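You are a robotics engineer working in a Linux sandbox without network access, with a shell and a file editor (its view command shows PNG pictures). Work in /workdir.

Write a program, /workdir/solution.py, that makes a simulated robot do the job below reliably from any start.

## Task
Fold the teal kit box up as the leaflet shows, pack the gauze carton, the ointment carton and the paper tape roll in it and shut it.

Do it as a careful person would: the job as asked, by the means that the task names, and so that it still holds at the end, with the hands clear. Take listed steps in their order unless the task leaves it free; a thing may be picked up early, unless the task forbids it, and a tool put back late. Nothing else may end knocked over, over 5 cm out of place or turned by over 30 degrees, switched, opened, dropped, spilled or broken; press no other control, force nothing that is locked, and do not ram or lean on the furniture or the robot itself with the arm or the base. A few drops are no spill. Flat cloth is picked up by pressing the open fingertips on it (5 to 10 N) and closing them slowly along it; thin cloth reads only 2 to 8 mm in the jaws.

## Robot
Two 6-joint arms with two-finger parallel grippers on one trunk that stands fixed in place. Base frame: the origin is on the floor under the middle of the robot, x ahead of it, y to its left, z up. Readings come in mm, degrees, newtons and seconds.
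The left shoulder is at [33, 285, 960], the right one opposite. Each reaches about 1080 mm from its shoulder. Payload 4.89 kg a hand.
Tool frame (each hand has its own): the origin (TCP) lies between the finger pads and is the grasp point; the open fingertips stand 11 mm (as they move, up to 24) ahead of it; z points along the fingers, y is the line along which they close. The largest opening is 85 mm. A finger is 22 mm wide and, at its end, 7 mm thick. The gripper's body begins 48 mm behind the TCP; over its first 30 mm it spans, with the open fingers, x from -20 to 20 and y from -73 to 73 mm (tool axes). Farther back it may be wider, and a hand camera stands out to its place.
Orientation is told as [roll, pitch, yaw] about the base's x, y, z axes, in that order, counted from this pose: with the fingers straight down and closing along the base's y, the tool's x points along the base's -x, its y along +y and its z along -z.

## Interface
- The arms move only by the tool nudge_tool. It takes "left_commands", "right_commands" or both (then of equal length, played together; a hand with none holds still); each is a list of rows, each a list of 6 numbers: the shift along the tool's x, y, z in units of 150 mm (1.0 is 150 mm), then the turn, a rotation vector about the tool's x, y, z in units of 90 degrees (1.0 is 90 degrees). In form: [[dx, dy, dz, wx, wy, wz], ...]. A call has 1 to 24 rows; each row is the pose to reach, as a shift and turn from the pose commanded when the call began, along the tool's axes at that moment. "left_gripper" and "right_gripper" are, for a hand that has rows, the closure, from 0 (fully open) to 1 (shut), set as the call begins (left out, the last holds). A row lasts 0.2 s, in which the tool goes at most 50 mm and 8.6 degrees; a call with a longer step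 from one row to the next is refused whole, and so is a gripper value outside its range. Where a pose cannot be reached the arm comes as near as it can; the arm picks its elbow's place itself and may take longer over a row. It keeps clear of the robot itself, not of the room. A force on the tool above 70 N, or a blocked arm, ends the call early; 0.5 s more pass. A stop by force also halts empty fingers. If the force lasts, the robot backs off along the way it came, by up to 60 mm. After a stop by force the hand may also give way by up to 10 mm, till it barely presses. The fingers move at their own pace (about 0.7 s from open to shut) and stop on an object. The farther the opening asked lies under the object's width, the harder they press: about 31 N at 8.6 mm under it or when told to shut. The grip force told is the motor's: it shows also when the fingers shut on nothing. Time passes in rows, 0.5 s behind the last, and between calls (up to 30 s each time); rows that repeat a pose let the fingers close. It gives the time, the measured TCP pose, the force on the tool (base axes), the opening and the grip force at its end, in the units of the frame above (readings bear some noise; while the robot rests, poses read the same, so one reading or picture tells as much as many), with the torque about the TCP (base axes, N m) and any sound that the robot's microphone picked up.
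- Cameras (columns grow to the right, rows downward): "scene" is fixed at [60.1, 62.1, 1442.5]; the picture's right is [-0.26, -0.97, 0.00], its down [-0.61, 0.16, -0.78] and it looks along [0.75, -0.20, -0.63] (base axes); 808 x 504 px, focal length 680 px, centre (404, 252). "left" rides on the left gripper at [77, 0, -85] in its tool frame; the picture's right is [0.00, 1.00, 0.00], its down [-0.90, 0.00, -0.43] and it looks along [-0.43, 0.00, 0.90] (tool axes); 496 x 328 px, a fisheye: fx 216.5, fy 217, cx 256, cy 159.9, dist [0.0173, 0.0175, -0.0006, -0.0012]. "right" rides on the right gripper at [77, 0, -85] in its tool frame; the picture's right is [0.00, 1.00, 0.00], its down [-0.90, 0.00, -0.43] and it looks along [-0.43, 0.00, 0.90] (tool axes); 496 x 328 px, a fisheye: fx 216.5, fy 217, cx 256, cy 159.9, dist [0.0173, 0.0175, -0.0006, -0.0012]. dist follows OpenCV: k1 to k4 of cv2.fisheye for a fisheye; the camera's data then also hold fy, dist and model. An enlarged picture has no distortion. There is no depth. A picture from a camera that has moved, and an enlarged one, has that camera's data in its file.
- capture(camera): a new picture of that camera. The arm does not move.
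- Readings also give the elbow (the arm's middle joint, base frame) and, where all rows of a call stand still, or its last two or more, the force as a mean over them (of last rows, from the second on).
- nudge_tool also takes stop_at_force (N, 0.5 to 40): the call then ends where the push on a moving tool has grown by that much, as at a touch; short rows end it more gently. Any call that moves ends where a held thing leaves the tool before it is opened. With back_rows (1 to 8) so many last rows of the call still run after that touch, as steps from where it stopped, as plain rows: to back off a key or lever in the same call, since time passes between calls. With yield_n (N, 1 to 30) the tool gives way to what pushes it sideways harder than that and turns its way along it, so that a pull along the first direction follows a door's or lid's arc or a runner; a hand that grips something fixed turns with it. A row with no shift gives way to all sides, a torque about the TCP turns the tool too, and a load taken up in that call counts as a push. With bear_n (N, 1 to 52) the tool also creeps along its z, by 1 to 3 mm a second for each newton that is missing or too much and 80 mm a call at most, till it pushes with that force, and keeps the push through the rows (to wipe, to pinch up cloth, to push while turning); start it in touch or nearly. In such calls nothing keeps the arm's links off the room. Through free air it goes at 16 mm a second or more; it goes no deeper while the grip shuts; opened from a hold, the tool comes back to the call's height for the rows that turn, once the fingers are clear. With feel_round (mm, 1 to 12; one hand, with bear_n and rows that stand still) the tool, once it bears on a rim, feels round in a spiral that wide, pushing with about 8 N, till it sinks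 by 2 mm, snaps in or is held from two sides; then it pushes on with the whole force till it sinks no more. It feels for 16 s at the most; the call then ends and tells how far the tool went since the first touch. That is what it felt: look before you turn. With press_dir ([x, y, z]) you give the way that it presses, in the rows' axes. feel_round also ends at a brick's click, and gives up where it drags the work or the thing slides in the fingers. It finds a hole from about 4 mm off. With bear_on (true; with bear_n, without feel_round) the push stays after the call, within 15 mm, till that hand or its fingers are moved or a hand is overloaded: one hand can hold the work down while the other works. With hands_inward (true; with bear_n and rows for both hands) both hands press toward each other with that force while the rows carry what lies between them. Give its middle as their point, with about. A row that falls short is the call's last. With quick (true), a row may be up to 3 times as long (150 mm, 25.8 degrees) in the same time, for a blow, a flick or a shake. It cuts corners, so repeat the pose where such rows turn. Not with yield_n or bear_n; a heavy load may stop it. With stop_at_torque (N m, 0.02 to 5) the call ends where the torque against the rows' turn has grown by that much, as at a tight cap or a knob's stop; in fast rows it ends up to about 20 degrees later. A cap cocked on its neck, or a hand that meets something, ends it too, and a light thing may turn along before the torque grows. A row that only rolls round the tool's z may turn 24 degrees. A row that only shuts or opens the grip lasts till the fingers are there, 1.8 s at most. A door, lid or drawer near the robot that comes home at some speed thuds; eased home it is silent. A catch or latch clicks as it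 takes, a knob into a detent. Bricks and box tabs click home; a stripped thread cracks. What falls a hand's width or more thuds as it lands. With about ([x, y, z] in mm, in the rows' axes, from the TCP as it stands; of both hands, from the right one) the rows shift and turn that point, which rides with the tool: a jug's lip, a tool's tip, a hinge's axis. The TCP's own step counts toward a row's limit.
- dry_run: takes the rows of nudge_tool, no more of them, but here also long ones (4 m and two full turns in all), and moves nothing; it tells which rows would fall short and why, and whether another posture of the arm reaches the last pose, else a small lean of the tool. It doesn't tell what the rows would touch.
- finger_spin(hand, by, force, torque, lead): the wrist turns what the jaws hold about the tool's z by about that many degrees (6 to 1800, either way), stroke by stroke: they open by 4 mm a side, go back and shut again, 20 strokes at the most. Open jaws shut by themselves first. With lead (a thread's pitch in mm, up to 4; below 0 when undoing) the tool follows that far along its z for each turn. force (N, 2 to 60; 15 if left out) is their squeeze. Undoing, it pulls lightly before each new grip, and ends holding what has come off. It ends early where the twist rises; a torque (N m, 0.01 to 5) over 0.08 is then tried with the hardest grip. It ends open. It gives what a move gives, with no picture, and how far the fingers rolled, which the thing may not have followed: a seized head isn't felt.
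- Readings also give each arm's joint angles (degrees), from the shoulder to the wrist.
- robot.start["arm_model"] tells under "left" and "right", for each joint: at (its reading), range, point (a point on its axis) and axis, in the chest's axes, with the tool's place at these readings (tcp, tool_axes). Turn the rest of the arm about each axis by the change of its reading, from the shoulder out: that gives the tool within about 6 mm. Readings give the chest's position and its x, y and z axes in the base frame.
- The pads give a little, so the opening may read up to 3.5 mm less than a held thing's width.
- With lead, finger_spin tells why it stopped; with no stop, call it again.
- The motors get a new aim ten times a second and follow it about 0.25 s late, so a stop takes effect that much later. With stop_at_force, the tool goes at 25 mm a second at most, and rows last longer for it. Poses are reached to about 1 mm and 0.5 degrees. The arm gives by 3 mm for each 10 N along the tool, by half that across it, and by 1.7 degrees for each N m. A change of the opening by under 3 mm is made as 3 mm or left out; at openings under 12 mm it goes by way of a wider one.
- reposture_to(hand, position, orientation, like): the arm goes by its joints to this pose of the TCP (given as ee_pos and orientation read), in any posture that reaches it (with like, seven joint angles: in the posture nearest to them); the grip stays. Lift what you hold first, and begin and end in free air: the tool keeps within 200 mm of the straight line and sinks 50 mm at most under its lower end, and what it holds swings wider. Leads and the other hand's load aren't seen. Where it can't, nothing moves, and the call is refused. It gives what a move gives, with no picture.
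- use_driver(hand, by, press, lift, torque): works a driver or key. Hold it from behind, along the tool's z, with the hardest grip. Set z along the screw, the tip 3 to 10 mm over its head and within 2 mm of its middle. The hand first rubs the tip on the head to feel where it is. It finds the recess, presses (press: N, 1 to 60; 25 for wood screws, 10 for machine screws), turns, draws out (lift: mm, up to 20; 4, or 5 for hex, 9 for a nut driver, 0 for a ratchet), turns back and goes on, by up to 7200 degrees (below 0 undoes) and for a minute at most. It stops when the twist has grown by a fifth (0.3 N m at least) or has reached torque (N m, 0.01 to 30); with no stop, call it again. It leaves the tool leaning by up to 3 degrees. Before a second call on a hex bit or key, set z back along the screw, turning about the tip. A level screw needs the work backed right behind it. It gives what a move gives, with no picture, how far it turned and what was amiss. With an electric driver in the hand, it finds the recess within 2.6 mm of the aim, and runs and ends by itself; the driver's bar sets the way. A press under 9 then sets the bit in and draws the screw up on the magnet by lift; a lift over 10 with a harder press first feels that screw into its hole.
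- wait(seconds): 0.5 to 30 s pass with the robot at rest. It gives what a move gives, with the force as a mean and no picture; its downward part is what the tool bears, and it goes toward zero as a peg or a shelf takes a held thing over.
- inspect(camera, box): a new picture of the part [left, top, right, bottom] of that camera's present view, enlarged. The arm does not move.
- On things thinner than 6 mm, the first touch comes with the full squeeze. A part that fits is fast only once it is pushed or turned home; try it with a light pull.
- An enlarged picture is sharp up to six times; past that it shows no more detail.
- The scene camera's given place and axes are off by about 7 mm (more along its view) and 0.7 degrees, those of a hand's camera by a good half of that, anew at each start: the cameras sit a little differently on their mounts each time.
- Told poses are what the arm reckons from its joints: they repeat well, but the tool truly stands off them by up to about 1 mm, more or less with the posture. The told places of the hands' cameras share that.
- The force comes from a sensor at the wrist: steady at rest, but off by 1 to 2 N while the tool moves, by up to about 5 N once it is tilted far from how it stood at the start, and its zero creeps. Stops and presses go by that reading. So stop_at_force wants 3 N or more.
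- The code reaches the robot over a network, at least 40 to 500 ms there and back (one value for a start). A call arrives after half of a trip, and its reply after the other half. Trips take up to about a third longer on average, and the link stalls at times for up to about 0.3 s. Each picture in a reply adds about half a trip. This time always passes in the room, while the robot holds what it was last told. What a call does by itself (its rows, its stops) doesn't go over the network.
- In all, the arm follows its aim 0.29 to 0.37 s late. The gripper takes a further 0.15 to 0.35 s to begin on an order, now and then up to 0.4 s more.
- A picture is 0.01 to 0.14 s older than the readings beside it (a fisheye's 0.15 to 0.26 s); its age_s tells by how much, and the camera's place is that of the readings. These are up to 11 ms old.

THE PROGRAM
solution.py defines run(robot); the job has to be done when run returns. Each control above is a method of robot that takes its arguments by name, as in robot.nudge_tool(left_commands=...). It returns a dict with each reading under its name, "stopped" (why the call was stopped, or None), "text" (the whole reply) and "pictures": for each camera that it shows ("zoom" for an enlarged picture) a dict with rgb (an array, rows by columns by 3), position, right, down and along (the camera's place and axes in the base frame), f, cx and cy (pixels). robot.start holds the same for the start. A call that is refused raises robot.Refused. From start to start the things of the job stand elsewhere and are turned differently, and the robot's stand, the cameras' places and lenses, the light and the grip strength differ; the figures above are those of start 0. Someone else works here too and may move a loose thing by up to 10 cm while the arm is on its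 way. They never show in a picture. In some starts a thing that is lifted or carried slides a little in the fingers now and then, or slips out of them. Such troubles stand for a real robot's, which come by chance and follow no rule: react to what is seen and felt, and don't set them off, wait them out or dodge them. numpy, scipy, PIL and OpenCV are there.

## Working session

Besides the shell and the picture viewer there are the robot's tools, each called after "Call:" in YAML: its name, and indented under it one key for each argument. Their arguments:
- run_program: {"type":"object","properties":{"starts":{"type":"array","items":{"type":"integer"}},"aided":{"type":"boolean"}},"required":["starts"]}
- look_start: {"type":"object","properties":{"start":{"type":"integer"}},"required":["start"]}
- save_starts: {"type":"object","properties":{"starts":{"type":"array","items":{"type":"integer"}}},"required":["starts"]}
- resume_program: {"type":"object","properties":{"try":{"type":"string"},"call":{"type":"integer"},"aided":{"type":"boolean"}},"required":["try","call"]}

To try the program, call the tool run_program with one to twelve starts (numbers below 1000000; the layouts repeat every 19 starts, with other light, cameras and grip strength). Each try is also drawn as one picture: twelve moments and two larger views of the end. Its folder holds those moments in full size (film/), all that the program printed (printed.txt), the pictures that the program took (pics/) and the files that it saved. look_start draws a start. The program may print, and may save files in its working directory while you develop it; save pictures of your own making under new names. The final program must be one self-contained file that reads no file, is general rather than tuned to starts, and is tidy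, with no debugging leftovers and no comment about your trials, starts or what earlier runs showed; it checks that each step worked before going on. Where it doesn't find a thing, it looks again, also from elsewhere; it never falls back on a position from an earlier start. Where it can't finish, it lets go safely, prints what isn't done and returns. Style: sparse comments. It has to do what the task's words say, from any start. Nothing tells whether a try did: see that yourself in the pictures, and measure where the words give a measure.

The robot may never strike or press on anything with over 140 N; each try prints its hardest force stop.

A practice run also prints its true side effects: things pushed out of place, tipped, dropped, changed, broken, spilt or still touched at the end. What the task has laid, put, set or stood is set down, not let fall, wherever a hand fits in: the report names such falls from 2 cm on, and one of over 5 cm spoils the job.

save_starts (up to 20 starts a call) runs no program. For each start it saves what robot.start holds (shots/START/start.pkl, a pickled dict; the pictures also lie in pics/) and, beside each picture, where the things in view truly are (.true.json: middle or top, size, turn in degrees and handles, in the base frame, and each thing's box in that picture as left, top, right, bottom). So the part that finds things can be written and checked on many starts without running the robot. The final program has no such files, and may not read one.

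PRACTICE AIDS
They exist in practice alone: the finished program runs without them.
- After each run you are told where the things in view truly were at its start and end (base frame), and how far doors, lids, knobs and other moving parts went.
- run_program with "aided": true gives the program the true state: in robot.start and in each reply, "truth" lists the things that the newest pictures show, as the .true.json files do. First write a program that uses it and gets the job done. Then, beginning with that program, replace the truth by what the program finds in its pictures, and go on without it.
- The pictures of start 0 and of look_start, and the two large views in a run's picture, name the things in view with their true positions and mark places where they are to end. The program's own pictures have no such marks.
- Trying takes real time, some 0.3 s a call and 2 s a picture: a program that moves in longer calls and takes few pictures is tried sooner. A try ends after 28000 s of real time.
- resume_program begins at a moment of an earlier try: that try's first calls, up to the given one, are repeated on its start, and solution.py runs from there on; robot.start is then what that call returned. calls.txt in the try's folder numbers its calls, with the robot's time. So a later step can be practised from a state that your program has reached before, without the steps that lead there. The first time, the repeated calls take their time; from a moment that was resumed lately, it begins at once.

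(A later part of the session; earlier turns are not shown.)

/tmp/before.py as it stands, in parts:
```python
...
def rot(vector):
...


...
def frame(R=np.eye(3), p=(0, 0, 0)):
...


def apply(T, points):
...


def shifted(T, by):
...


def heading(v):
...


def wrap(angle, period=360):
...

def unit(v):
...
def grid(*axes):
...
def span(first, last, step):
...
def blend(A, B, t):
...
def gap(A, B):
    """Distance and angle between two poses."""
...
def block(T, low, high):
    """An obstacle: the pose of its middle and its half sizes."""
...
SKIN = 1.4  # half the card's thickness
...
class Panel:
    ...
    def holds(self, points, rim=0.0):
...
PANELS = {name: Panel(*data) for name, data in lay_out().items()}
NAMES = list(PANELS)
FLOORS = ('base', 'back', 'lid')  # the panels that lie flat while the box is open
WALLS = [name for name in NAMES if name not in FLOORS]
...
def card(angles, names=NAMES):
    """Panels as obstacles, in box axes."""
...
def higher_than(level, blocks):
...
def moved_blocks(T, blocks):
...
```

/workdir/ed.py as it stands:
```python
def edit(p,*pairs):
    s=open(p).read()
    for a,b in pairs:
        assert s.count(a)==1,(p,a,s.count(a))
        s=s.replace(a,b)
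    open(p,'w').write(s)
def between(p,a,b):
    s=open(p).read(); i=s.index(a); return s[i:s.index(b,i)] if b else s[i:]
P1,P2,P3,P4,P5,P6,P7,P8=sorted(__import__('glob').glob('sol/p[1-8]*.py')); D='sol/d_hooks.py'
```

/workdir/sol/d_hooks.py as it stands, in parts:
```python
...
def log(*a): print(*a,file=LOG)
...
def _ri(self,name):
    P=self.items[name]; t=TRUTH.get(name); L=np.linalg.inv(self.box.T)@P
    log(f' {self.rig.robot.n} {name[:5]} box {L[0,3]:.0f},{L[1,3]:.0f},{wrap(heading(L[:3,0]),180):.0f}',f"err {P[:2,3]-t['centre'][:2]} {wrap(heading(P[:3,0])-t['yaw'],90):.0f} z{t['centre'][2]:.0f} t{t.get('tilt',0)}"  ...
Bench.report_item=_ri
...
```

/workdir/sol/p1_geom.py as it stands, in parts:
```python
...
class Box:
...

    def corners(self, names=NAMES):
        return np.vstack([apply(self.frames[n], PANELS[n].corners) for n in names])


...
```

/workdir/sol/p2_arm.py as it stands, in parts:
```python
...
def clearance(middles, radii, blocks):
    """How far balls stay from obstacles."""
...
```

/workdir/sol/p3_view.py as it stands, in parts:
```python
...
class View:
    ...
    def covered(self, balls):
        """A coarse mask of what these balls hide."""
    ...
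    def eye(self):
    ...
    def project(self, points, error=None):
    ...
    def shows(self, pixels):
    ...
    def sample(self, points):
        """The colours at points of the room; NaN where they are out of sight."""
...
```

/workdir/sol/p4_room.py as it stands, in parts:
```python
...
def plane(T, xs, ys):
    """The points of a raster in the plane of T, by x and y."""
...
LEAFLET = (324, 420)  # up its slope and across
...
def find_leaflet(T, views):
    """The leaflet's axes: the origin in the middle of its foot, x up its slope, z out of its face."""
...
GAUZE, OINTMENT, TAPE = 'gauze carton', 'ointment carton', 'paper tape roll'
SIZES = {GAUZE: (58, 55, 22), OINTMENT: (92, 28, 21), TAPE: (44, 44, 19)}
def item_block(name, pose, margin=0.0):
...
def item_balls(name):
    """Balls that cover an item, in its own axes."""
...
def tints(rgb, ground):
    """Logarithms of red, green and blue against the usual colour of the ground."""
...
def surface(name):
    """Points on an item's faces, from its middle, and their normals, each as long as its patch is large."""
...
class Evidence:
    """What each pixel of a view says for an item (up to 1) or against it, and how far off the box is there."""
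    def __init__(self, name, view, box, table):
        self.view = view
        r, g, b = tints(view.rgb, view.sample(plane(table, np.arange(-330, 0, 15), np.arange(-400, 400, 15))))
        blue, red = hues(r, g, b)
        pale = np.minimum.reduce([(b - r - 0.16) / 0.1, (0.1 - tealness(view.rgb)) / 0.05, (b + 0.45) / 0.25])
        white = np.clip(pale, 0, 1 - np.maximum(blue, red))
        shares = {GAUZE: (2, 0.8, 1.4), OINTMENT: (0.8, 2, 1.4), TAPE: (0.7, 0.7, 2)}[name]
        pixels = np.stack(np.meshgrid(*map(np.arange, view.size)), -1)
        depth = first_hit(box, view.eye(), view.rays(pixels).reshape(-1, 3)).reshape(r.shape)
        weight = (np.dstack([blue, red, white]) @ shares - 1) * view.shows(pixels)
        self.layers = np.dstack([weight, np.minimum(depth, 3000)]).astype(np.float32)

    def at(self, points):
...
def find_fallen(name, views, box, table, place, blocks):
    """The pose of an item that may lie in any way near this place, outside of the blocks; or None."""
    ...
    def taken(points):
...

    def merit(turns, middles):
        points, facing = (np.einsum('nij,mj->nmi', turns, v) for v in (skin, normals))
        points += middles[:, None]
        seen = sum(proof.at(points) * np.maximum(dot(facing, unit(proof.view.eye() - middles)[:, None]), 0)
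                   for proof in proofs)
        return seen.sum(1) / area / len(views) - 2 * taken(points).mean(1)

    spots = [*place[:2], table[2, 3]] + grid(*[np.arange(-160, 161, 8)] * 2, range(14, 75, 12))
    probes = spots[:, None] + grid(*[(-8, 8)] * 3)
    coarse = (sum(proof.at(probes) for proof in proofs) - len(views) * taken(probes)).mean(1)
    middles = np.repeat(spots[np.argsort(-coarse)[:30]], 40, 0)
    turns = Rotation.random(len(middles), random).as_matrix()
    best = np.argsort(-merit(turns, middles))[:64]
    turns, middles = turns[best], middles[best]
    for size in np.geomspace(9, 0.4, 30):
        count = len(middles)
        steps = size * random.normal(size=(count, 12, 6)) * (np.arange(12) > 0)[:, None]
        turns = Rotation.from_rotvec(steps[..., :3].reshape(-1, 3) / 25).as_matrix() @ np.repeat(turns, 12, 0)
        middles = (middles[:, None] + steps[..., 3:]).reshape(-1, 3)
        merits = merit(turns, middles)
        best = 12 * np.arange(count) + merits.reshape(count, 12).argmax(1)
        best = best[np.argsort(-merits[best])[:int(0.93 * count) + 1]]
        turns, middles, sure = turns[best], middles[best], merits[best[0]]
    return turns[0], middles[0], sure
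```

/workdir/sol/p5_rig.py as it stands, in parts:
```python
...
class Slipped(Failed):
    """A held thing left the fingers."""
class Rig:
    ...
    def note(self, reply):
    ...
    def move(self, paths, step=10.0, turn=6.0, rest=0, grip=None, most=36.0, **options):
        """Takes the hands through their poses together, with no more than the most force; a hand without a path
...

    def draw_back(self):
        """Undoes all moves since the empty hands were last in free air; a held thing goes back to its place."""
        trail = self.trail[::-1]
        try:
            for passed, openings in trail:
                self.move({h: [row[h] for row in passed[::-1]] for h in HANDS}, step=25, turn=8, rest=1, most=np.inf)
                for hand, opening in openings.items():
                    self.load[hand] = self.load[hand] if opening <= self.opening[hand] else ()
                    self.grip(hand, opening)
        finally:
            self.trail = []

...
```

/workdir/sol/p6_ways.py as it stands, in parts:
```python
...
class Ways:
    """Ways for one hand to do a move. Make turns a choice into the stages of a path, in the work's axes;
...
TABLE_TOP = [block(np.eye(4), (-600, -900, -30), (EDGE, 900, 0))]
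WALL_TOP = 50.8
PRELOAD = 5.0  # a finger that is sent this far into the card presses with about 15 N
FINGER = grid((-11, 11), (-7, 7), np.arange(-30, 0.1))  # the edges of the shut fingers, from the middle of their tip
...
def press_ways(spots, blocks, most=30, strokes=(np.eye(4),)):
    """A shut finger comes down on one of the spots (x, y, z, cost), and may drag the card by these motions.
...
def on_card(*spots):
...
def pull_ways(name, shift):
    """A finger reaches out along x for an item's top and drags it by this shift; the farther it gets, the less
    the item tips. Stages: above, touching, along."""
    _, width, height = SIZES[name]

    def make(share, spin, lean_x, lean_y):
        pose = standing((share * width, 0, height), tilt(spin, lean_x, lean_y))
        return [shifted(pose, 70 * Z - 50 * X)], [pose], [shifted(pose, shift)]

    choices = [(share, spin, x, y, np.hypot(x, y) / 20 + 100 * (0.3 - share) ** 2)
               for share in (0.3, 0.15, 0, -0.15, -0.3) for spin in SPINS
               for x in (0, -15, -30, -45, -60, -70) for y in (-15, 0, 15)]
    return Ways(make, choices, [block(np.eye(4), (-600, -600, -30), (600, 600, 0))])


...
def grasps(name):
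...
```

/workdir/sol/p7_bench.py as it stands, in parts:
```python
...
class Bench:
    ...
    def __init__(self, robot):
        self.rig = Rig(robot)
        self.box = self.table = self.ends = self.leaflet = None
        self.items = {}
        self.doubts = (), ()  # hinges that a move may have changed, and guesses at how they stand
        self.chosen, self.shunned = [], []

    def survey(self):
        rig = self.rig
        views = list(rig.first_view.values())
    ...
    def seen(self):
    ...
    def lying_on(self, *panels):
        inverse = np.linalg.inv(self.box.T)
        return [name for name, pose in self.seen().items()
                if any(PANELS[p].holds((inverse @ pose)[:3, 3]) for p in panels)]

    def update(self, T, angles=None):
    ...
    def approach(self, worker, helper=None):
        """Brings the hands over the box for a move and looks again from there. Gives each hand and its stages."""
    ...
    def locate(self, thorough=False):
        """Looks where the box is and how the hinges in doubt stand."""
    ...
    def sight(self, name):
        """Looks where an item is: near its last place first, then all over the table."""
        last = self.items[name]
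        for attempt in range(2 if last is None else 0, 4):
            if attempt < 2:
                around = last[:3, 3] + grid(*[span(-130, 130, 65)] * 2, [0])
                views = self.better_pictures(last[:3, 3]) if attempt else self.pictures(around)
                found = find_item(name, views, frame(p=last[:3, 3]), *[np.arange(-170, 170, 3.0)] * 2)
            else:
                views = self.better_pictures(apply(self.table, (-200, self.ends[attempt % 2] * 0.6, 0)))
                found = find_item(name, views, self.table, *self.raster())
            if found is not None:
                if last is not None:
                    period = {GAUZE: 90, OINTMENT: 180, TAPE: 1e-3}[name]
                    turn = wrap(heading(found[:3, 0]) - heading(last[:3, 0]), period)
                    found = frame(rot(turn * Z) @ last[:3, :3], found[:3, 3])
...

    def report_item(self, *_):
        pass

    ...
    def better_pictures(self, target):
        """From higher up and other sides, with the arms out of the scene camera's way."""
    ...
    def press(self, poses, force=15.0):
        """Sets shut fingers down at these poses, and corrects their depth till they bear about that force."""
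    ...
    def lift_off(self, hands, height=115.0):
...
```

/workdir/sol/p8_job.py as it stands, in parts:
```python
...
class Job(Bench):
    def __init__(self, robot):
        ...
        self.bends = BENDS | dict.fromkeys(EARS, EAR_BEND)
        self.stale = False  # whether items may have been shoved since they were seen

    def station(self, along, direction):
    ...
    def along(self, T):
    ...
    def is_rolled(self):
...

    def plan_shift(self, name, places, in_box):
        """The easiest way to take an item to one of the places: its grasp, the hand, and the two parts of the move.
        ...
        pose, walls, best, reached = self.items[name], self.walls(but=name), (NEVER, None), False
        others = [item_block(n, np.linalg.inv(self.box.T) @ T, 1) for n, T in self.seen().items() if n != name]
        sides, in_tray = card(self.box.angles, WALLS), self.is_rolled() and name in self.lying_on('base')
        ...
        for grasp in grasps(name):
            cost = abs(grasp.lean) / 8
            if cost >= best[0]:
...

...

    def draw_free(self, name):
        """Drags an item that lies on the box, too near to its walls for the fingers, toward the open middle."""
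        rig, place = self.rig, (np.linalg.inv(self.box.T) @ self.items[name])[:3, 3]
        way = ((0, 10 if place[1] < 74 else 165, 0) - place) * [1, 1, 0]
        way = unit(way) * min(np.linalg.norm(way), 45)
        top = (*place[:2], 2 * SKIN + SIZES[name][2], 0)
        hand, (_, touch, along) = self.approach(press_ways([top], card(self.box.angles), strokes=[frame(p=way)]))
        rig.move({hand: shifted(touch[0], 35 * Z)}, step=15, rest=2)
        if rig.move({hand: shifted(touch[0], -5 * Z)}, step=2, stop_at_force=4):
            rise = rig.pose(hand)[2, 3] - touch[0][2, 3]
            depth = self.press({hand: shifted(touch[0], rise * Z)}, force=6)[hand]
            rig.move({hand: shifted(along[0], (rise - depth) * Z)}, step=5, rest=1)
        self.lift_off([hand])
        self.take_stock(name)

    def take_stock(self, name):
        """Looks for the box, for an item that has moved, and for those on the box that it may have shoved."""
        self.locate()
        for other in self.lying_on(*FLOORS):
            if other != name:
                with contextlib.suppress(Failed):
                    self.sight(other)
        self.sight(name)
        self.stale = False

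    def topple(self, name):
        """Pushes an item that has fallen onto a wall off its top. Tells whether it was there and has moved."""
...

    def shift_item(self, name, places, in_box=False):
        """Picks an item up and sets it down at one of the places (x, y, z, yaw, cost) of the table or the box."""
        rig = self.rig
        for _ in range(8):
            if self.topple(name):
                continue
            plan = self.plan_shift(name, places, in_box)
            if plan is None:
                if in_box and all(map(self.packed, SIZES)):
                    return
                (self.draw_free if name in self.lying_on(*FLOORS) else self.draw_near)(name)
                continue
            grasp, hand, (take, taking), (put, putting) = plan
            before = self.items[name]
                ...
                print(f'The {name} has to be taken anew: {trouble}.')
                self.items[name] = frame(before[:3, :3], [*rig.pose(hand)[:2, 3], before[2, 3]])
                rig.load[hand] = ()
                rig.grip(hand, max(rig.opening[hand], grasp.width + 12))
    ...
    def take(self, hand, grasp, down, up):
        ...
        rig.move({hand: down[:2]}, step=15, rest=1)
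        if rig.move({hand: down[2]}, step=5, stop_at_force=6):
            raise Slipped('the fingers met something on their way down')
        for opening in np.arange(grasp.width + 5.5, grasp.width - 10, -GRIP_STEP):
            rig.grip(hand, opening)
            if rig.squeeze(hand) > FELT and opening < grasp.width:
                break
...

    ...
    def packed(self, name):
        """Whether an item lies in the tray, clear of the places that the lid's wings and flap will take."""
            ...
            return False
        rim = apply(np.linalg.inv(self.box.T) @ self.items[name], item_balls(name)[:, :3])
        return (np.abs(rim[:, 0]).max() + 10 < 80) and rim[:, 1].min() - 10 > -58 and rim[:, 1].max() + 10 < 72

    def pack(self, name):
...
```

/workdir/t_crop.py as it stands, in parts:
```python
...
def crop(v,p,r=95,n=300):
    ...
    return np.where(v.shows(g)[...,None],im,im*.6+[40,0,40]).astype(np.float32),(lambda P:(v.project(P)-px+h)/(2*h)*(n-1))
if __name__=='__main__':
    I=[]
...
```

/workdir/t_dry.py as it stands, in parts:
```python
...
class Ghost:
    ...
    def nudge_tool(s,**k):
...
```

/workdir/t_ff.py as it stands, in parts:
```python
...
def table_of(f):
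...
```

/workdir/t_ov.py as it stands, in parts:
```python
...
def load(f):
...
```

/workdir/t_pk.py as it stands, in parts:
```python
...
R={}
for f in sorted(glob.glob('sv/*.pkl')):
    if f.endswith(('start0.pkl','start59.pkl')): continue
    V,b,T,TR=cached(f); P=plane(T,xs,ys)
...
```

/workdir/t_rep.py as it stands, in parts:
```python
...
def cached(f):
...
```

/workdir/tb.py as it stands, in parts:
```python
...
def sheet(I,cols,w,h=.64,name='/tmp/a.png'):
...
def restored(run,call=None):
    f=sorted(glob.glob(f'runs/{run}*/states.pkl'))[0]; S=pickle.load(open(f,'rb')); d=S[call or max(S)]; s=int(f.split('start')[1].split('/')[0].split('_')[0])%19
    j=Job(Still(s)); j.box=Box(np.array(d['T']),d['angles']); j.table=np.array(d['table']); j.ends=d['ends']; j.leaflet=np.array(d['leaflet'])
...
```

View /tmp/a.png

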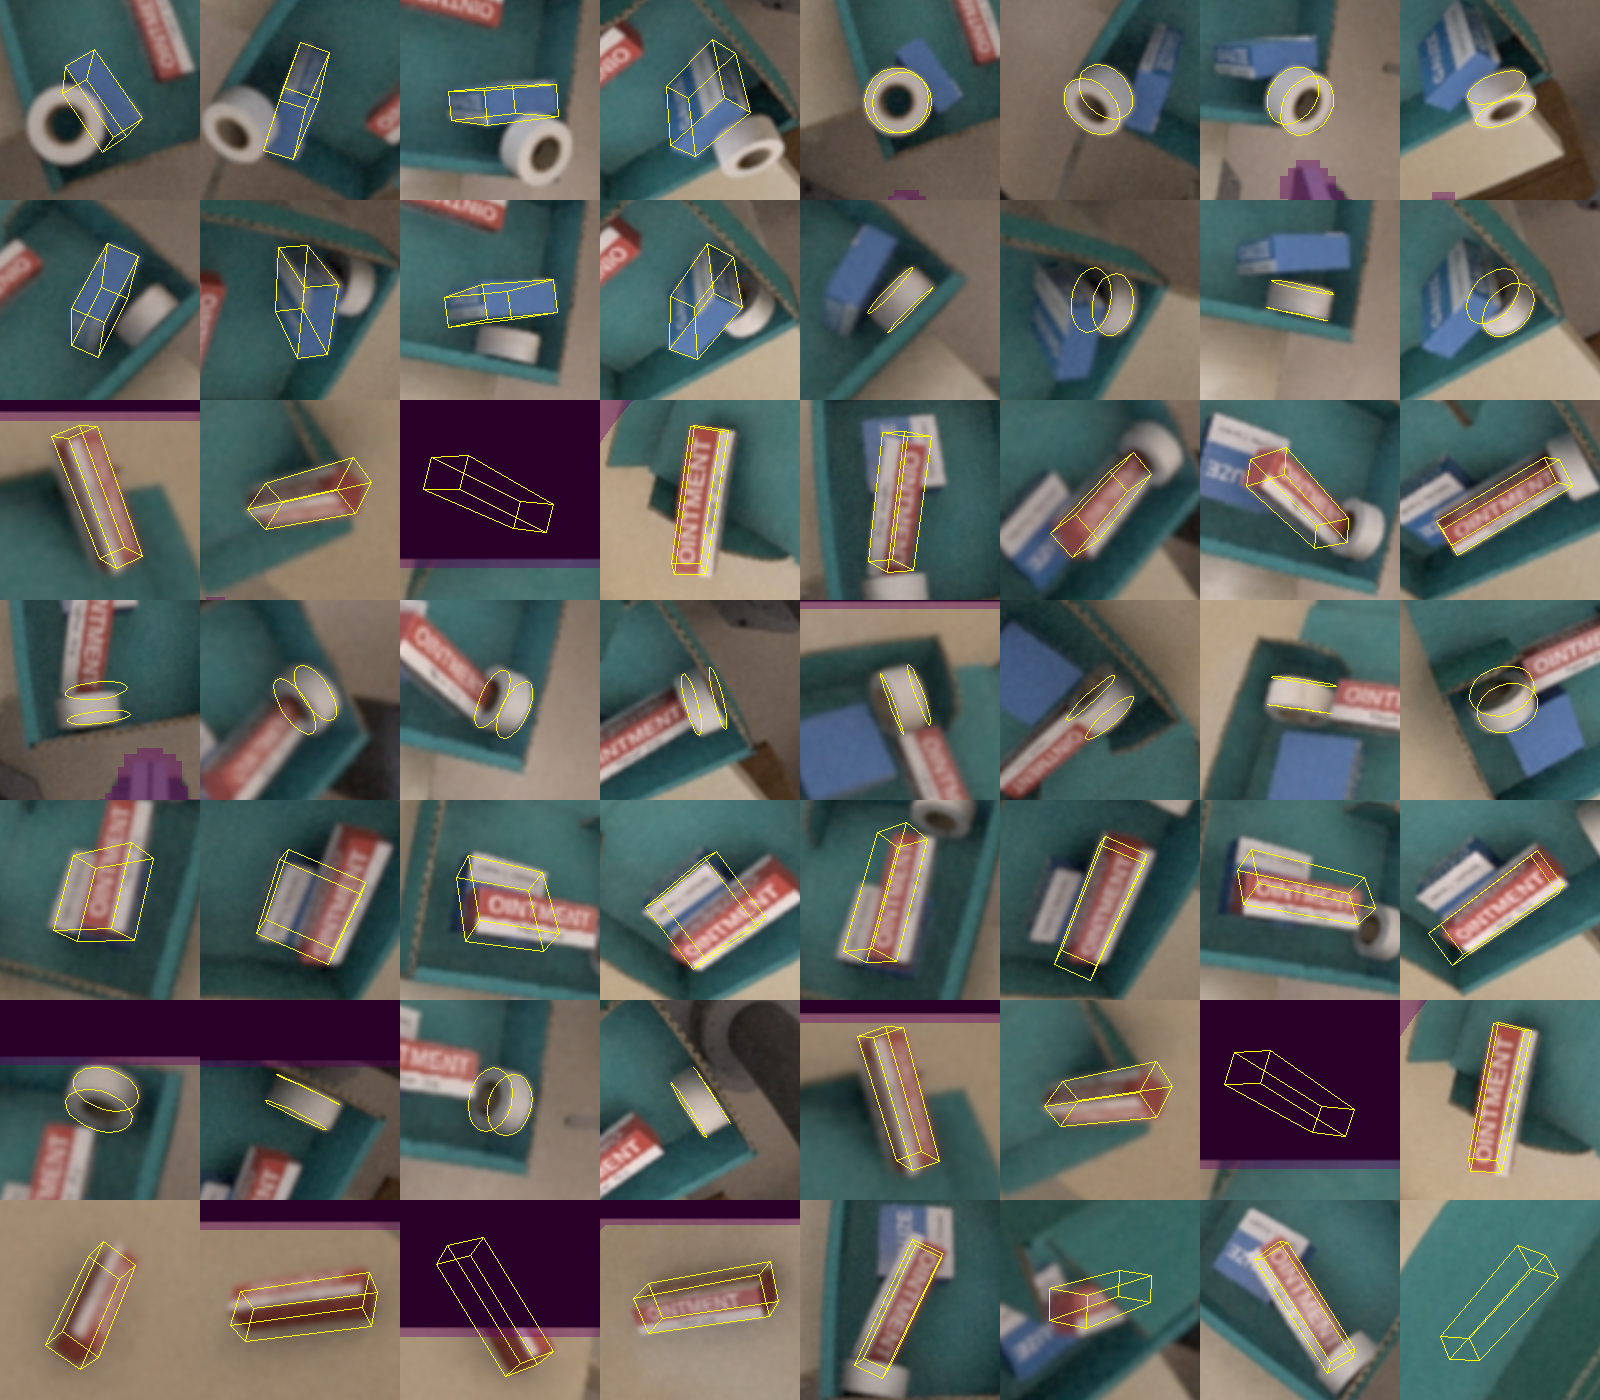

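```bash
cd /workdir && export OMP_NUM_THREADS=1 && cat > t_w.py <<'E'
exec(open("t_ff.py").read().rsplit("\nif __name__",1)[0])
I=[]
for f,n in (('073:955',TAPE),('072:949',TAPE),('073:795',OINTMENT)):
    f=glob.glob(f'runs/{f[:3]}*/v{f[4:]}.pkl')[0]; V,b,TR=load(f); T=table_of(f); c=TR[n]['centre']
    I+=[crop(v,c,80,240)[0] for v in V]
    for v in V:
        E=Evidence(n,v,b,T); w=E.layers[...,0]; keep=v.rgb; v.rgb=(255*(np.dstack([w,w,w])*.5+.5)**(1/.7)).astype(np.float32); I.append(crop(v,c,80,240)[0]); v.rgb=keep
sheet(I,5,240,1)
E
python t_w.py
```

```text
(no output)
```

View /tmp/a.png

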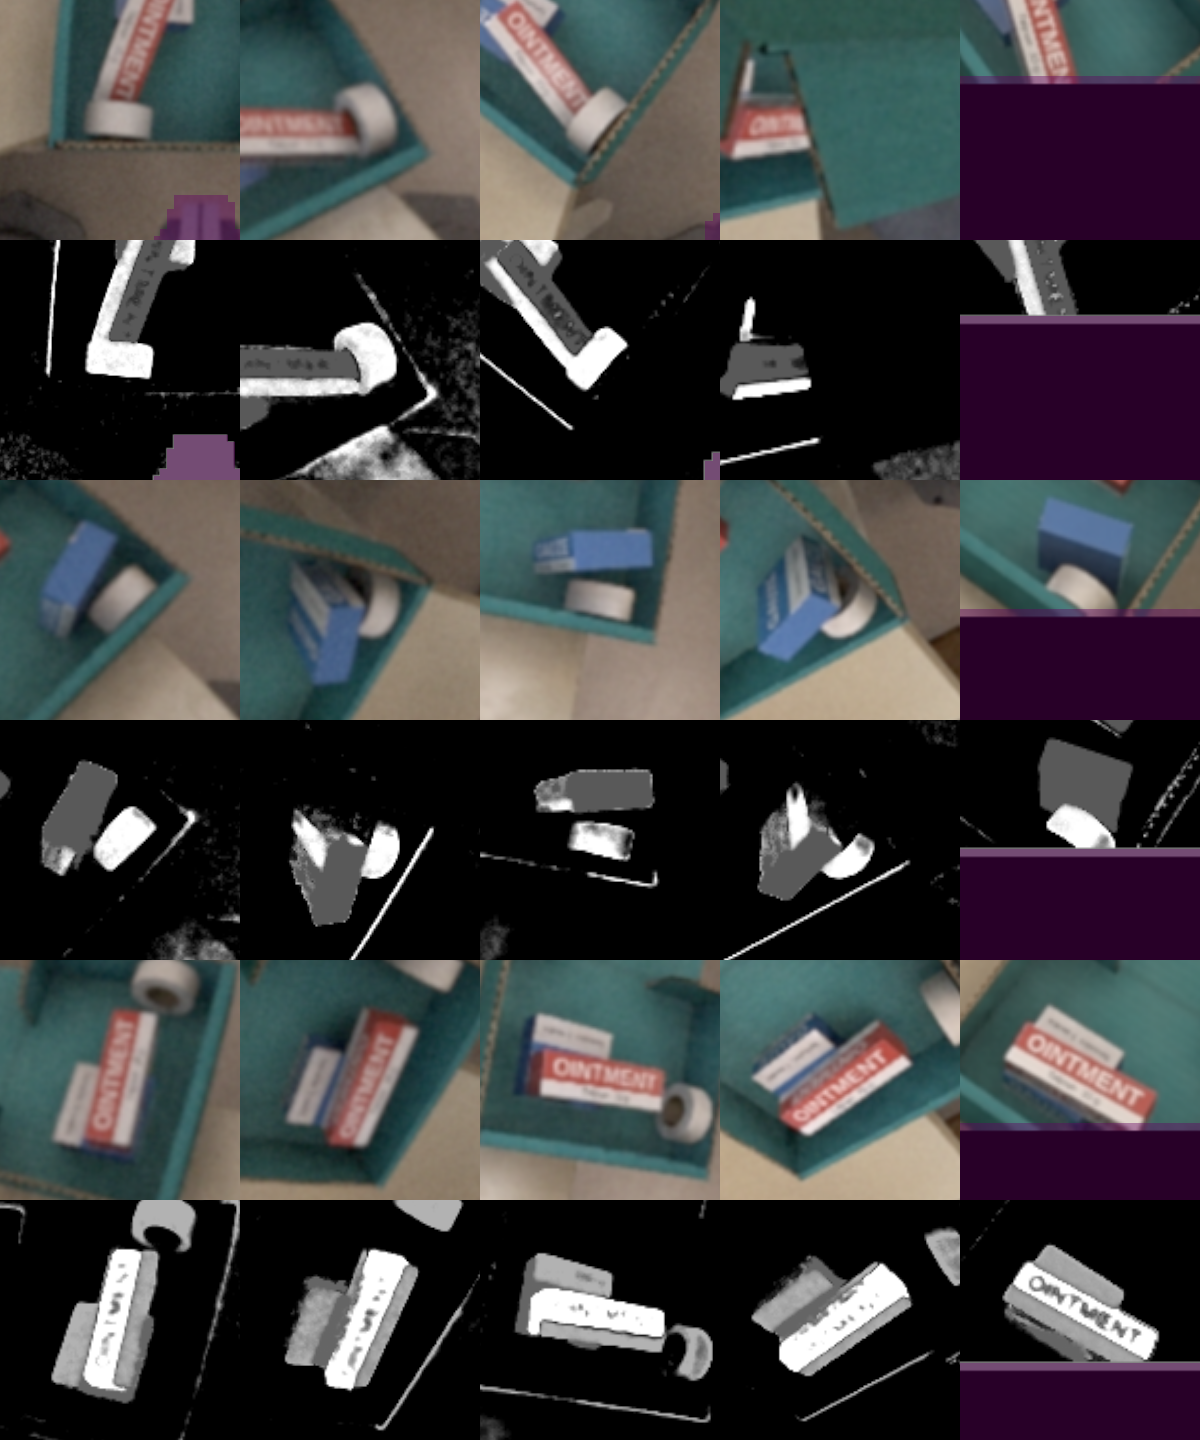

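```bash
cd /workdir && export OMP_NUM_THREADS=1 && PYTHONPATH=. python - <<'E'
from ed import *
edit(P4,("{GAUZE: (2, 0.8, 1.4), OINTMENT: (0.8, 2, 1.4), TAPE: (0.7, 0.7, 2)}","{GAUZE: (2, 0.8, 1.6), OINTMENT: (0.7, 2, 1.7), TAPE: (0.7, 0.7, 2)}"),
('''    probes = spots[:, None] + grid(*[(-8, 8)] * 3)
    coarse = (sum(proof.at(probes) for proof in proofs) - len(views) * taken(probes)).mean(1)
    middles = np.repeat(spots[np.argsort(-coarse)[:30]], 40, 0)
''','''    probes = spots[:, None] + grid(*[(-7, 7)] * 3)
    coarse = (sum(np.maximum(proof.at(probes), 0) ** 2 for proof in proofs) * ~taken(probes)).mean(1)
    middles = np.repeat(spots[np.argsort(-coarse)[:100]], 20, 0)
'''),
('''        turns, middles, sure = turns[best], middles[best], merits[best[0]]
    return turns[0], middles[0], sure
''','''        turns, middles, sure = turns[best], middles[best], merits[best[0]]
    SURE.append(sure)
    return at_rest(name, turns[0], middles[0], table[2, 3]) if sure > 0.1 else None


SURE = []


def at_rest(name, R, middle, level):
    """An item's pose with its flat side as far up as can be; level and on the ground, where it nearly is."""
    height = SIZES[name][2]
    up = unit(Z - R[2, 0] * R[:, 0]) if name == OINTMENT else R[:, 2] * np.sign(R[2, 2])
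    if up[2] > 0.97 and middle[2] < level + height / 2 + 12:
        return frame(rot(heading(R[:, 0]) * Z), [*middle[:2], level])
    return frame(np.column_stack([R[:, 0], np.cross(up, R[:, 0]), up]), middle - height / 2 * up)
'''))
E
cat > t_ff.py <<'E'
exec(open("t_crop.py").read().rsplit("\nif __name__",1)[0])
def table_of(f):
    S=pickle.load(open(os.path.dirname(f)+'/states.pkl','rb')); return np.array(S[max(S)]['table'])
def draw(v,name,R,m,p):
    im,pr=crop(v,p,70,200); h=np.array(SIZES[name])/2
    if name==TAPE: L=[[m+R@(22*rot(a*Z)[0]+s*9.5*Z) for a in range(0,361,20)] for s in (-1,1)]
    else:
        C=grid(*[(-1,1)]*3); L=[[m+R@(a*h),m+R@(b*h)] for a in C for b in C if np.abs(a-b).sum()==2]
    for l in L: cv2.polylines(im,[pr(np.array(l)).round().astype(np.int32)],False,(255,255,0),1)
    return im
def trial(V,b,T,TR,everywhere=False):
    blocks=[]; out=[]; I=[]
    for n in (OINTMENT,GAUZE,TAPE):
        if n not in TR: continue
        c=np.array(TR[n]['centre']); L=apply(np.linalg.inv(b.T),c)
        if not everywhere and (abs(L[0])>130 or not -100<L[1]<320): continue
        P=find_fallen(n,V,b,T,c+[40,-50,0],blocks); sure=globals().get('SURE',[0])[-1]
        if P is None: out.append(f'{n[0]} {sure:.2f} NONE'); continue
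        blocks.append(item_block(n,P)); m=apply(P,SIZES[n][2]/2*Z)
        out.append(f"{n[0]} {sure:.2f} e{(m-c).round().astype(int).tolist()} t{np.degrees(np.arccos(min(1,P[2,2]))):.0f}/{TR[n].get('tilt')}".replace(', ',','))
        if np.linalg.norm(m-c)>8: I+=[draw(v,n,P[:3,:3],m,c) for v in V[:4]]
    return out,I
def one(f):
    f=glob.glob(f'runs/{f[:3]}*/v{f[4:]}.pkl')[0]; V,b,TR=load(f); out,I=trial(V,b,table_of(f),TR); return ' | '.join([f[5:8]+f[-9:-4],*out]),I
if __name__=='__main__':
    import multiprocessing; I=[]
    for s,i in multiprocessing.Pool(os.cpu_count()).map(one,sys.argv[1:]): print(s); I+=i
    if I: sheet(I[:56],8,200,1)
E
nproc; python t_ff.py 072:591 072:949 070:521 073:896 069:958 073:795 070:643 069:507 068:584 073:1083 073:1017 073:955 070:774 070:881 069:415 068:442; cat t_rep.py | head -14
```

```text
1
072/v591 | o 0.63 e[1,0,-4] t0/0 | g 0.45 e[-3,-1,-1] t89/90 | p 0.51 e[-1,0,0] t17/14
072/v949 | o 0.58 e[-2,2,-4] t0/0 | g 0.45 e[-2,2,-2] t87/90 | p 0.22 e[0,0,1] t86/90
070/v521 | o 0.41 e[2,-3,-2] t33/33 | g 0.82 e[-2,0,-9] t0/3
073/v896 | o 0.55 e[-4,0,2] t19/21 | g 0.46 e[-2,0,-5] t0/0 | p 0.36 e[-4,1,1] t80/90
069/v958 | o 0.56 e[0,-2,-4] t0/0 | g 0.96 e[-1,0,-5] t0/180 | p 0.28 e[0,-4,5] t73/90
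073/v795 | o 0.68 e[-2,1,0] t0/0 | g 0.38 e[0,0,-5] t0/0 | p 0.33 e[-1,1,1] t87/90
070/v643 | o 0.84 e[-1,0,-2] t3/180 | g 0.36 e[0,1,-5] t0/0
069/v507 | o 0.39 e[5,-1,-3] t30/34 | g 0.88 e[-1,1,-9] t0/178
068/v584 | o 0.50 e[-1,2,-5] t0/90
073v1083 | o 0.35 e[-4,1,-3] t16/20 | g 0.40 e[-2,0,-5] t0/0 | p 0.18 e[2,2,-3] t81/90
073v1017 | o 0.34 e[-3,-3,-5] t14/20 | g 0.41 e[0,0,-5] t0/0 | p 0.16 e[-1,1,0] t90/90
073/v955 | o 0.45 e[-5,-4,3] t27/20 | g 0.52 e[-1,-2,-5] t0/0 | p 0.13 e[-1,1,1] t86/90
070/v774 | o 0.78 e[-2,2,-4] t0/180 | g 0.88 e[-1,1,-5] t0/0
070/v881 | o 0.77 e[0,-1,-4] t0/180 | g 0.83 e[-1,0,-5] t0/0
069/v415 | g 0.73 e[1,0,-5] t0/180
068/v442 | g 0.74 e[1,0,-5] t0/0
exec(open('t_st.py').read().rsplit("if __name__",1)[0])
CAM=frame(np.column_stack([[0,1,0],unit(np.array([-.9,0,-.43])),unit(np.array([-.43,0,.9]))]),[77,0,-85])
def picture(f):
    d=json.load(open(f[:-3]+'json')); d['rgb']=cv2.imread(f)[:,:,::-1]; return d
def hand_pose(d):
    R=Rotation.from_matrix(np.column_stack([d[k] for k in ('right','down','along')])).as_matrix(); return frame(R,d['position'])@np.linalg.inv(CAM)
def put(rig,h,P,w):
    rig.reading=dict(rig.reading); rig.reading[h+'_ee_pos']=P[:3,3]; rig.reading[h+'_orientation']=Rotation.from_matrix(P[:3,:3]@DOWN).as_euler('xyz',degrees=True); rig.reading[h+'_grip_width']=w
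def rebuild(run):
    n=int(run.split('start')[1])%19; F=sorted(glob.glob(f'runs/{run}/pics/*.png')); S=Still(n); S.start=dict(S.start)
    S.start['pictures']={c:picture(f'runs/{run}/pics/000_{c}.png') for c in ('scene',*HANDS)}
    for h in HANDS:
        P=hand_pose(S.start['pictures'][h]); S.start[h+'_ee_pos']=P[:3,3]; S.start[h+'_orientation']=Rotation.from_matrix(P[:3,:3]@DOWN).as_euler('xyz',degrees=True)
    j=Job(S); rig=j.rig; V=list(rig.first_view.values()); j.find_blank(V); j.find_room(V); rest={h:rest_pose(h,j.obstacles(margin=40)) for h in HANDS}
```

```bash
cd /workdir && export OMP_NUM_THREADS=1 && sed -n 14,40p t_rep.py | cut -c1-220 | grep -n "def cached" -A4; PYTHONPATH=. python - <<'E'
from ed import *
edit(P4,('''    spots = [*place[:2], table[2, 3]] + grid(*[np.arange(-160, 161, 8)] * 2, range(14, 75, 12))
''','''    spots = [*place[:2], table[2, 3]] + grid(*[np.arange(-160, 161, 8)] * 2, range(14, 75, 12))
    spots = spots[(spots - table[:3, 3]) @ table[:3, 0] < 60]
'''),
('''    return at_rest(name, turns[0], middles[0], table[2, 3]) if sure > 0.1 else None
''','''    level = table[2, 3] + 2 * SKIN * box.bears(middles[0])
    return at_rest(name, turns[0], middles[0], level) if sure > 0.1 else None
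'''),("up[2] > 0.97 and","up[2] > 0.98 and"))
edit(P1,('''    def corners(self, names=NAMES):''','''    def bears(self, point, names=FLOORS):
        """Whether a point lies over one of these flat panels."""
        return any(PANELS[name].holds(apply(np.linalg.inv(self.T), point)) for name in names)

    def corners(self, names=NAMES):'''))
edit(P7,('''        inverse = np.linalg.inv(self.box.T)
        return [name for name, pose in self.seen().items()
                if any(PANELS[p].holds((inverse @ pose)[:3, 3]) for p in panels)]
''','''        return [name for name, pose in self.seen().items() if self.box.bears(pose[:3, 3], panels)]

    def lies_flat(self, name):
        return self.items[name][2, 2] > 0.999 and self.items[name][2, 3] < self.table[2, 3] + 5
'''),
('''        """Looks where an item is: near its last place first, then all over the table."""
        last = self.items[name]
''','''        """Looks where an item is: near its last place first, then all over the table."""
        last = self.items[name]
        if last is not None and not self.lies_flat(name):
            return
'''),
('''    def report_item(self, *_):''','''    def examine(self, name):
        """Looks from several sides how an item lies, and those on the box. Tells whether it is near its last place."""
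        views, found = self.better_pictures(self.items[name][:3, 3]), {}
        sheet = apply(self.leaflet, grid(span(15, LEAFLET[0], 30), span(-LEAFLET[1] / 2, LEAFLET[1] / 2, 30), [0]))
        for view in views:
            view.clear &= ~view.covered(np.c_[sheet, np.full(len(sheet), 24)])
        for other in (OINTMENT, GAUZE, TAPE):
            if other in (name, *self.lying_on(*FLOORS)):
                blocks = [item_block(*item) for item in found.items()]
                pose = find_fallen(other, views, self.box, self.table, self.items[other][:3, 3], blocks)
                if pose is not None:
                    self.items[other] = found[other] = pose
                    self.report_item(other)
        return name in found

    def take_stock(self, name):
        """Looks for the box, and for an item that has fallen or been pushed."""
        self.locate()
        if self.items[name] is None or not self.examine(name):
            self.items[name] = None
            self.sight(name)
            self.examine(name)
        self.stale = False

    def report_item(self, *_):'''),
('''        self.chosen, self.shunned = [], []

    def survey''','''        self.chosen, self.shunned = [], []
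        self.stale = False  # whether items may have been shoved since they were seen

    def survey'''))
edit(P8,('''        self.stale = False  # whether items may have been shoved since they were seen
''',''),
(between(P8,"    def draw_free(self, name):","    def shift_item("),'''    def draw_free(self, name):
        """Drags an item by its top toward open room. One that leans slides down; one on its edge falls flat."""
        inverse, panels = np.linalg.inv(self.box.T), card(self.box.angles)
        pose, others = inverse @ self.items[name], self.other_items(name)
        middle = apply(pose, SIZES[name][2] / 2 * Z)
        skin = middle + surface(name)[0] @ pose[:3, :3].T
        top = np.max(skin[np.linalg.norm((skin - middle)[:, :2], axis=1) < 17, 2])
        ways = np.array([42 * rot(turn * Z)[0] for turn in range(0, 360, 15)])
        around = higher_than(12, card(self.box.angles, WALLS)) + others
        room = sum(np.minimum(clearance(skin + share * ways[:, None], np.zeros(1), around), 18)
                   for share in (0.2, 0.6, 1, 1.3))
        outward = apply(np.linalg.inv(self.table) @ self.box.T, middle + ways)[:, 0]
        downhill = ways @ pose[:3, 2] if pose[2, 2] > 0.2 else np.abs(ways @ pose[:3, 2])
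        way = ways[np.argmax(room + 2 * downhill - np.maximum(outward + 40, 0) / 2)]
        spots = on_card((-20, 220, 0), (-20, 185, 1)) if middle[1] < 75 else [(-20, -70.5, WALL_TOP, 0)]
        holding = press_ways(spots, panels + others, most=20) if name in self.lying_on(*FLOORS) else None
        dragging = press_ways([(*middle[:2], top, 0)], panels, most=15, strokes=[frame(p=way)])
        hand, (_, touch, along), *helper = self.approach(dragging, holding)
        if helper:
            self.press({helper[0]: helper[1][1][0]})
        self.rig.move({hand: shifted(touch[0], 5 * Z)}, step=8, rest=2)
        self.rig.rub(hand, along[0][:3, 3] - touch[0][:3, 3], force=5)
        self.lift_off([hand, *helper[:1]])
        self.take_stock(name)

'''),
('''        for _ in range(8):
            if self.topple(name):
                continue
            plan = self.plan_shift(name, places, in_box)
            if plan is None:
                if in_box and all(map(self.packed, SIZES)):
                    return
                (self.draw_free if name in self.lying_on(*FLOORS) else self.draw_near)(name)
                continue
''','''        for attempt in range(8):
            plan = self.plan_shift(name, places, in_box)
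            if plan is None:
                if in_box and attempt > 2 and self.packed(name):
                    return
                out_of_reach = self.lies_flat(name) and name not in self.lying_on(*FLOORS)
                (self.draw_near if out_of_reach else self.draw_free)(name)
                continue
'''),
('''    def plan_shift(self, name, places, in_box):''','''    def other_items(self, name):
        return [item_block(n, np.linalg.inv(self.box.T) @ T, 1) for n, T in self.seen().items() if n != name]

    def plan_shift(self, name, places, in_box):'''),
(between(P8,"        others = [item_block(n, np.linalg.inv(self.box.T) @ T, 1)","            cost = abs(grasp.lean) / 8"),
'''        sides, others = card(self.box.angles, WALLS), self.other_items(name)
        in_tray = self.is_rolled() and name in self.lying_on('base')
        around = moved_blocks(np.linalg.inv(pose) @ self.box.T, [GROUND, *sides, *(others if in_tray else ())])
        around = higher_than(8, around)
        for grasp in grasps(name) if pose[2, 2] > 0.55 else ():
'''),
('''                self.items[name] = frame(before[:3, :3], [*rig.pose(hand)[:2, 3], before[2, 3]])
''','''                self.items[name] = frame(p=[*rig.pose(hand)[:2, 3], self.table[2, 3]])
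'''),
('''        if rig.move({hand: down[2]}, step=5, stop_at_force=6):
            raise Slipped('the fingers met something on their way down')
''','''        if rig.move({hand: down[2]}, step=5, stop_at_force=6):
            if gap(rig.pose(hand), down[2])[0] > 5:
                raise Slipped('the fingers met something on their way down')
            rig.move({hand: blend(rig.pose(hand), down[1], 0.15)})
'''),
('''        rim = apply(np.linalg.inv(self.box.T) @ self.items[name], item_balls(name)[:, :3])
        return (np.abs(rim[:, 0]).max() + 10 < 80) and rim[:, 1].min() - 10 > -58 and rim[:, 1].max() + 10 < 72
''','''        middles = apply(np.linalg.inv(self.box.T) @ self.items[name], item_balls(name)[:, :3])
        return (middles - 10 > (-80, -58, -9)).all() and (middles + 10 < (80, 72, 47)).all()
'''))
edit(P6,('''WALL_TOP = 50.8
''','''GROUND = block(np.eye(4), (-600, -900, -60), (600, 900, 0))
WALL_TOP = 50.8
'''),("    return Ways(make, choices, [block(np.eye(4), (-600, -600, -30), (600, 600, 0))])","    return Ways(make, choices, [GROUND])"))
edit(P5,('''    def draw_back(self):''','''    def rub(self, hand, way, force):
        """Sets a fingertip down with this force and draws it along; it follows what sinks under it."""
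        last = way @ self.aim[hand][:3, :3] / 150
        rows = [[*(share * last), 0, 0, 0] for share in np.clip(np.linspace(-0.4, 1, 22), 0, 1)]
        self.note(self.robot.nudge_tool(**{hand + '_commands': rows}, bear_n=force))
        self.aim[hand] = self.target[hand] = self.pose(hand)
        self.trail = []

    def draw_back(self):'''))
edit(D,('''    log(f' {self.rig.robot.n} {name[:5]} box {L[0,3]:.0f},{L[1,3]:.0f},{wrap(heading(L[:3,0]),180):.0f}',f"err {P[:2,3]-t['centre'][:2]}''',
'''    log(f' {self.rig.robot.n} {name[:5]} box {L[0,3]:.0f},{L[1,3]:.0f},{L[2,3]:.0f},{wrap(heading(L[:3,0]),180):.0f} t{np.degrees(np.arccos(min(1,P[2,2]))):.0f}',f"err {apply(P,SIZES[name][2]/2*Z)[:2]-t['centre'][:2]}'''))
E
cat > t_fs.py <<'E'
exec(open('t_rep.py').read().rsplit("if __name__",1)[0])
F=[f for f in sorted(glob.glob('sv/*.pkl')) if not f.endswith(('start0.pkl','start59.pkl'))][int(sys.argv[1])::int(sys.argv[2])]
for f in F:
    V,b,T,TR=cached(f); LF=find_leaflet(T,V); out=[]
    for v in V: v.pixels=np.stack(np.meshgrid(*(np.arange(1.5, n, 4) for n in v.size)), -1)
    sh=apply(LF,grid(span(15,LEAFLET[0],30),span(-210,210,30),[0]))
    for v in V: v.clear&=~v.covered(np.c_[sh,np.full(len(sh),24)])
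    for n in (OINTMENT,GAUZE,TAPE):
        if n not in TR: continue
        c=np.array(TR[n]['centre'],float); W=[v for v in V[3:-1] if v.shows(v.project(c))][::-2][:5]
        if len(W)<3: continue
        P=find_fallen(n,W,b,T,c+[40,-50,0],[]); s=SURE[-1]
        e='NONE' if P is None else f"e{np.linalg.norm(P[:2,3]-c[:2]):.0f} z{P[2,3]-740:.0f} t{np.degrees(np.arccos(min(1,P[2,2]))):.0f}"
        far=max((apply(T,(-150,y,0)) for y in (-250,0,250)),key=lambda p:np.abs(p-c).max())
        find_fallen(n,W,b,T,far,[item_block(m,frame(rot(TR[m]['yaw']*Z),[*TR[m]['centre'][:2],740])) for m in SIZES if m in TR and m!=n])
        out.append(f'{n[0]}{len(W)} {s:.2f} {e} F{SURE[-1]:.2f}')
    print(f[3:-4],*out,sep=' | ',flush=True)
E
timeout 560 python t_fs.py 0 2
```

```text
9:def cached(f):
10-    V,T,table,TR=pickle.load(open(f,'rb')); out=[]
11-    for d in V:
12-        v=View.__new__(View); v.__dict__.update(d); v.rgb=v.rgb.astype(np.float32); out.append(v)
13-    return out,Box(T),table,TR
062_start53 | g3 0.75 e3 z-0 t0 F-0.26 | p3 -0.18 NONE F0.51
062_start62 | o3 0.50 e3 z-0 t0 F0.00 | g3 0.60 e9 z9 t22 F0.02 | p3 -0.47 NONE F0.17
062_start66 | o3 0.66 e12 z-0 t0 F0.01 | p3 0.14 e225 z16 t48 F0.31
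064_start48 | o3 0.66 e3 z-0 t0 F0.00 | g3 0.74 e2 z-0 t0 F-0.14 | p3 0.06 NONE F0.18
064_start50
064_start55 | o3 0.37 e17 z-0 t0 F-0.30 | g3 0.59 e4 z-0 t0 F-0.14
064_start57 | g3 0.59 e3 z-0 t0 F0.00 | p4 0.06 NONE F0.10
064_start61 | o3 0.54 e1 z-0 t0 F0.00 | g3 0.67 e2 z-0 t0 F0.08 | p3 -0.22 NONE F0.22
064_start77 | o3 0.44 e5 z-0 t0 F-0.30 | p3 -0.18 NONE F0.15
067_start101 | o3 0.47 e10 z0 t0 F-0.07 | p3 -0.14 NONE F0.16
067_start103 | o4 0.38 e11 z-0 t0 F0.00 | g4 0.65 e7 z7 t18 F-0.08
067_start105 | o3 0.47 e2 z-0 t0 F-0.19 | g3 0.58 e7 z6 t13 F-0.10 | p3 -0.21 NONE F0.10
067_start107 | o3 0.48 e7 z-0 t0 F0.00 | p3 0.14 e139 z60 t73 F0.18
067_start109 | p3 0.44 e1 z-0 t0 F0.21
067_start111 | o3 0.42 e2 z-0 t0 F0.00 | g4 0.56 e10 z7 t17 F-0.07
074_start113 | o3 0.35 e6 z-0 t0 F-0.04 | p3 -0.32 NONE F0.13
074_start115 | o3 0.52 e5 z-0 t0 F-0.27 | p3 -0.11 NONE F0.14
074_start117 | o4 0.35 e4 z-0 t0 F0.07 | g3 0.52 e3 z-0 t0 F0.30
074_start119 | o3 0.49 e1 z-0 t0 F-0.18 | g3 0.57 e11 z7 t17 F-0.12 | p3 0.60 e0 z-0 t0 F0.05
074_start121 | o3 0.50 e9 z-0 t0 F0.43 | g3 0.61 e5 z-0 t0 F0.47 | p3 0.85 e121 z8 t25 F0.32
074_start123 | o3 0.57 e10 z-0 t0 F0.13 | p3 0.24 e229 z16 t55 F0.37
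```

```bash
cd /workdir && export OMP_NUM_THREADS=1 && cat > t_tp.py <<'E'
exec(open('t_rep.py').read().rsplit("if __name__",1)[0])
exec("def crop"+open('t_crop.py').read().split("def crop")[1].split("if __name__")[0])
I=[]
for s in '062_start53 062_start62 062_start66 064_start48 064_start61 067_start101 067_start107 074_start113 074_start121 074_start123 074_start119'.split():
    V,b,T,TR=cached(f'sv/{s}.pkl'); c=np.array(TR[TAPE]['centre'],float); W=[v for v in V[3:-1] if v.shows(v.project(c))][::-2][:3]; out=[]
    for v in W:
        ring=np.array([c+9.5*Z+18*rot(a*Z)[0] for a in range(0,360,30)]); ar=np.array([c-9*Z+55*rot(a*Z)[0] for a in range(0,360,30)])
        G=v.sample(plane(T, np.arange(-330, 0, 15), np.arange(-400, 400, 15)))
        t=[np.nanmedian(np.array(tints(v.sample(P),G)),1) for P in (ring,ar)]
        out.append(f'{v.camera[0]} d{np.linalg.norm(v.eye()-c):.0f} ring b{t[0][2]:.2f} b-r{t[0][2]-t[0][0]:.2f} ar b{t[1][2]:.2f} b-r{t[1][2]-t[1][0]:.2f}')
        E=Evidence(TAPE,v,b,T); w=E.layers[...,0]; I.append(crop(v,c,80,130)[0]); v.rgb=(255*(np.dstack([w,w,w])*.5+.5)**(1/.7)).astype(np.float32); I.append(crop(v,c,80,130)[0])
    print(s[4:],*out,sep=' | ')
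sheet(I,12,130,1)
E
python t_tp.py 2>&1 | tail -14
```

```text
start53 | s d921 ring b0.53 b-r0.27 ar b0.21 b-r0.11 | l d498 ring b0.40 b-r0.23 ar b0.04 b-r0.05 | l d409 ring b0.42 b-r0.22 ar b0.04 b-r0.03
start62 | s d889 ring b0.40 b-r0.18 ar b0.11 b-r0.06 | l d538 ring b0.41 b-r0.17 ar b-0.02 b-r-0.00 | l d426 ring b0.36 b-r0.18 ar b-0.03 b-r-0.01
start66 | s d845 ring b0.52 b-r0.22 ar b0.09 b-r0.04 | r d432 ring b0.47 b-r0.22 ar b0.13 b-r0.07 | l d423 ring b0.44 b-r0.21 ar b0.08 b-r0.04
start48 | s d908 ring b0.44 b-r0.23 ar b0.05 b-r0.04 | r d430 ring b-0.19 b-r0.19 ar b-0.01 b-r-0.00 | l d424 ring b0.29 b-r0.20 ar b0.00 b-r0.00
start61 | s d1227 ring b0.51 b-r0.21 ar b0.13 b-r0.05 | l d410 ring b0.44 b-r0.21 ar b0.02 b-r0.02 | l d323 ring b0.65 b-r0.29 ar b0.22 b-r0.09
start101 | s d857 ring b0.43 b-r0.22 ar b0.24 b-r0.10 | r d452 ring b0.49 b-r0.23 ar b0.14 b-r0.05 | l d359 ring b0.48 b-r0.26 ar b0.16 b-r0.08
start107 | s d1031 ring b0.51 b-r0.22 ar b0.04 b-r0.02 | l d567 ring b0.36 b-r0.16 ar b0.08 b-r0.04 | l d603 ring b0.28 b-r0.22 ar b-0.06 b-r0.02
start113 | s d1182 ring b0.58 b-r0.23 ar b0.04 b-r-0.00 | l d589 ring b0.43 b-r0.22 ar b0.08 b-r0.04 | l d538 ring b0.39 b-r0.20 ar b0.02 b-r0.01
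start121 | s d786 ring b0.81 b-r0.35 ar b0.24 b-r0.09 | l d396 ring b0.77 b-r0.34 ar b0.17 b-r0.08 | l d386 ring b0.72 b-r0.34 ar b0.18 b-r0.09
start123 | s d882 ring b0.51 b-r0.24 ar b0.04 b-r0.00 | r d429 ring b0.48 b-r0.23 ar b0.05 b-r0.00 | l d424 ring b0.45 b-r0.20 ar b0.03 b-r-0.01
start119 | s d903 ring b1.19 b-r0.37 ar b0.87 b-r0.13 | l d537 ring b1.06 b-r0.31 ar b0.77 b-r0.06 | l d424 ring b1.17 b-r0.35 ar b0.81 b-r0.10
```

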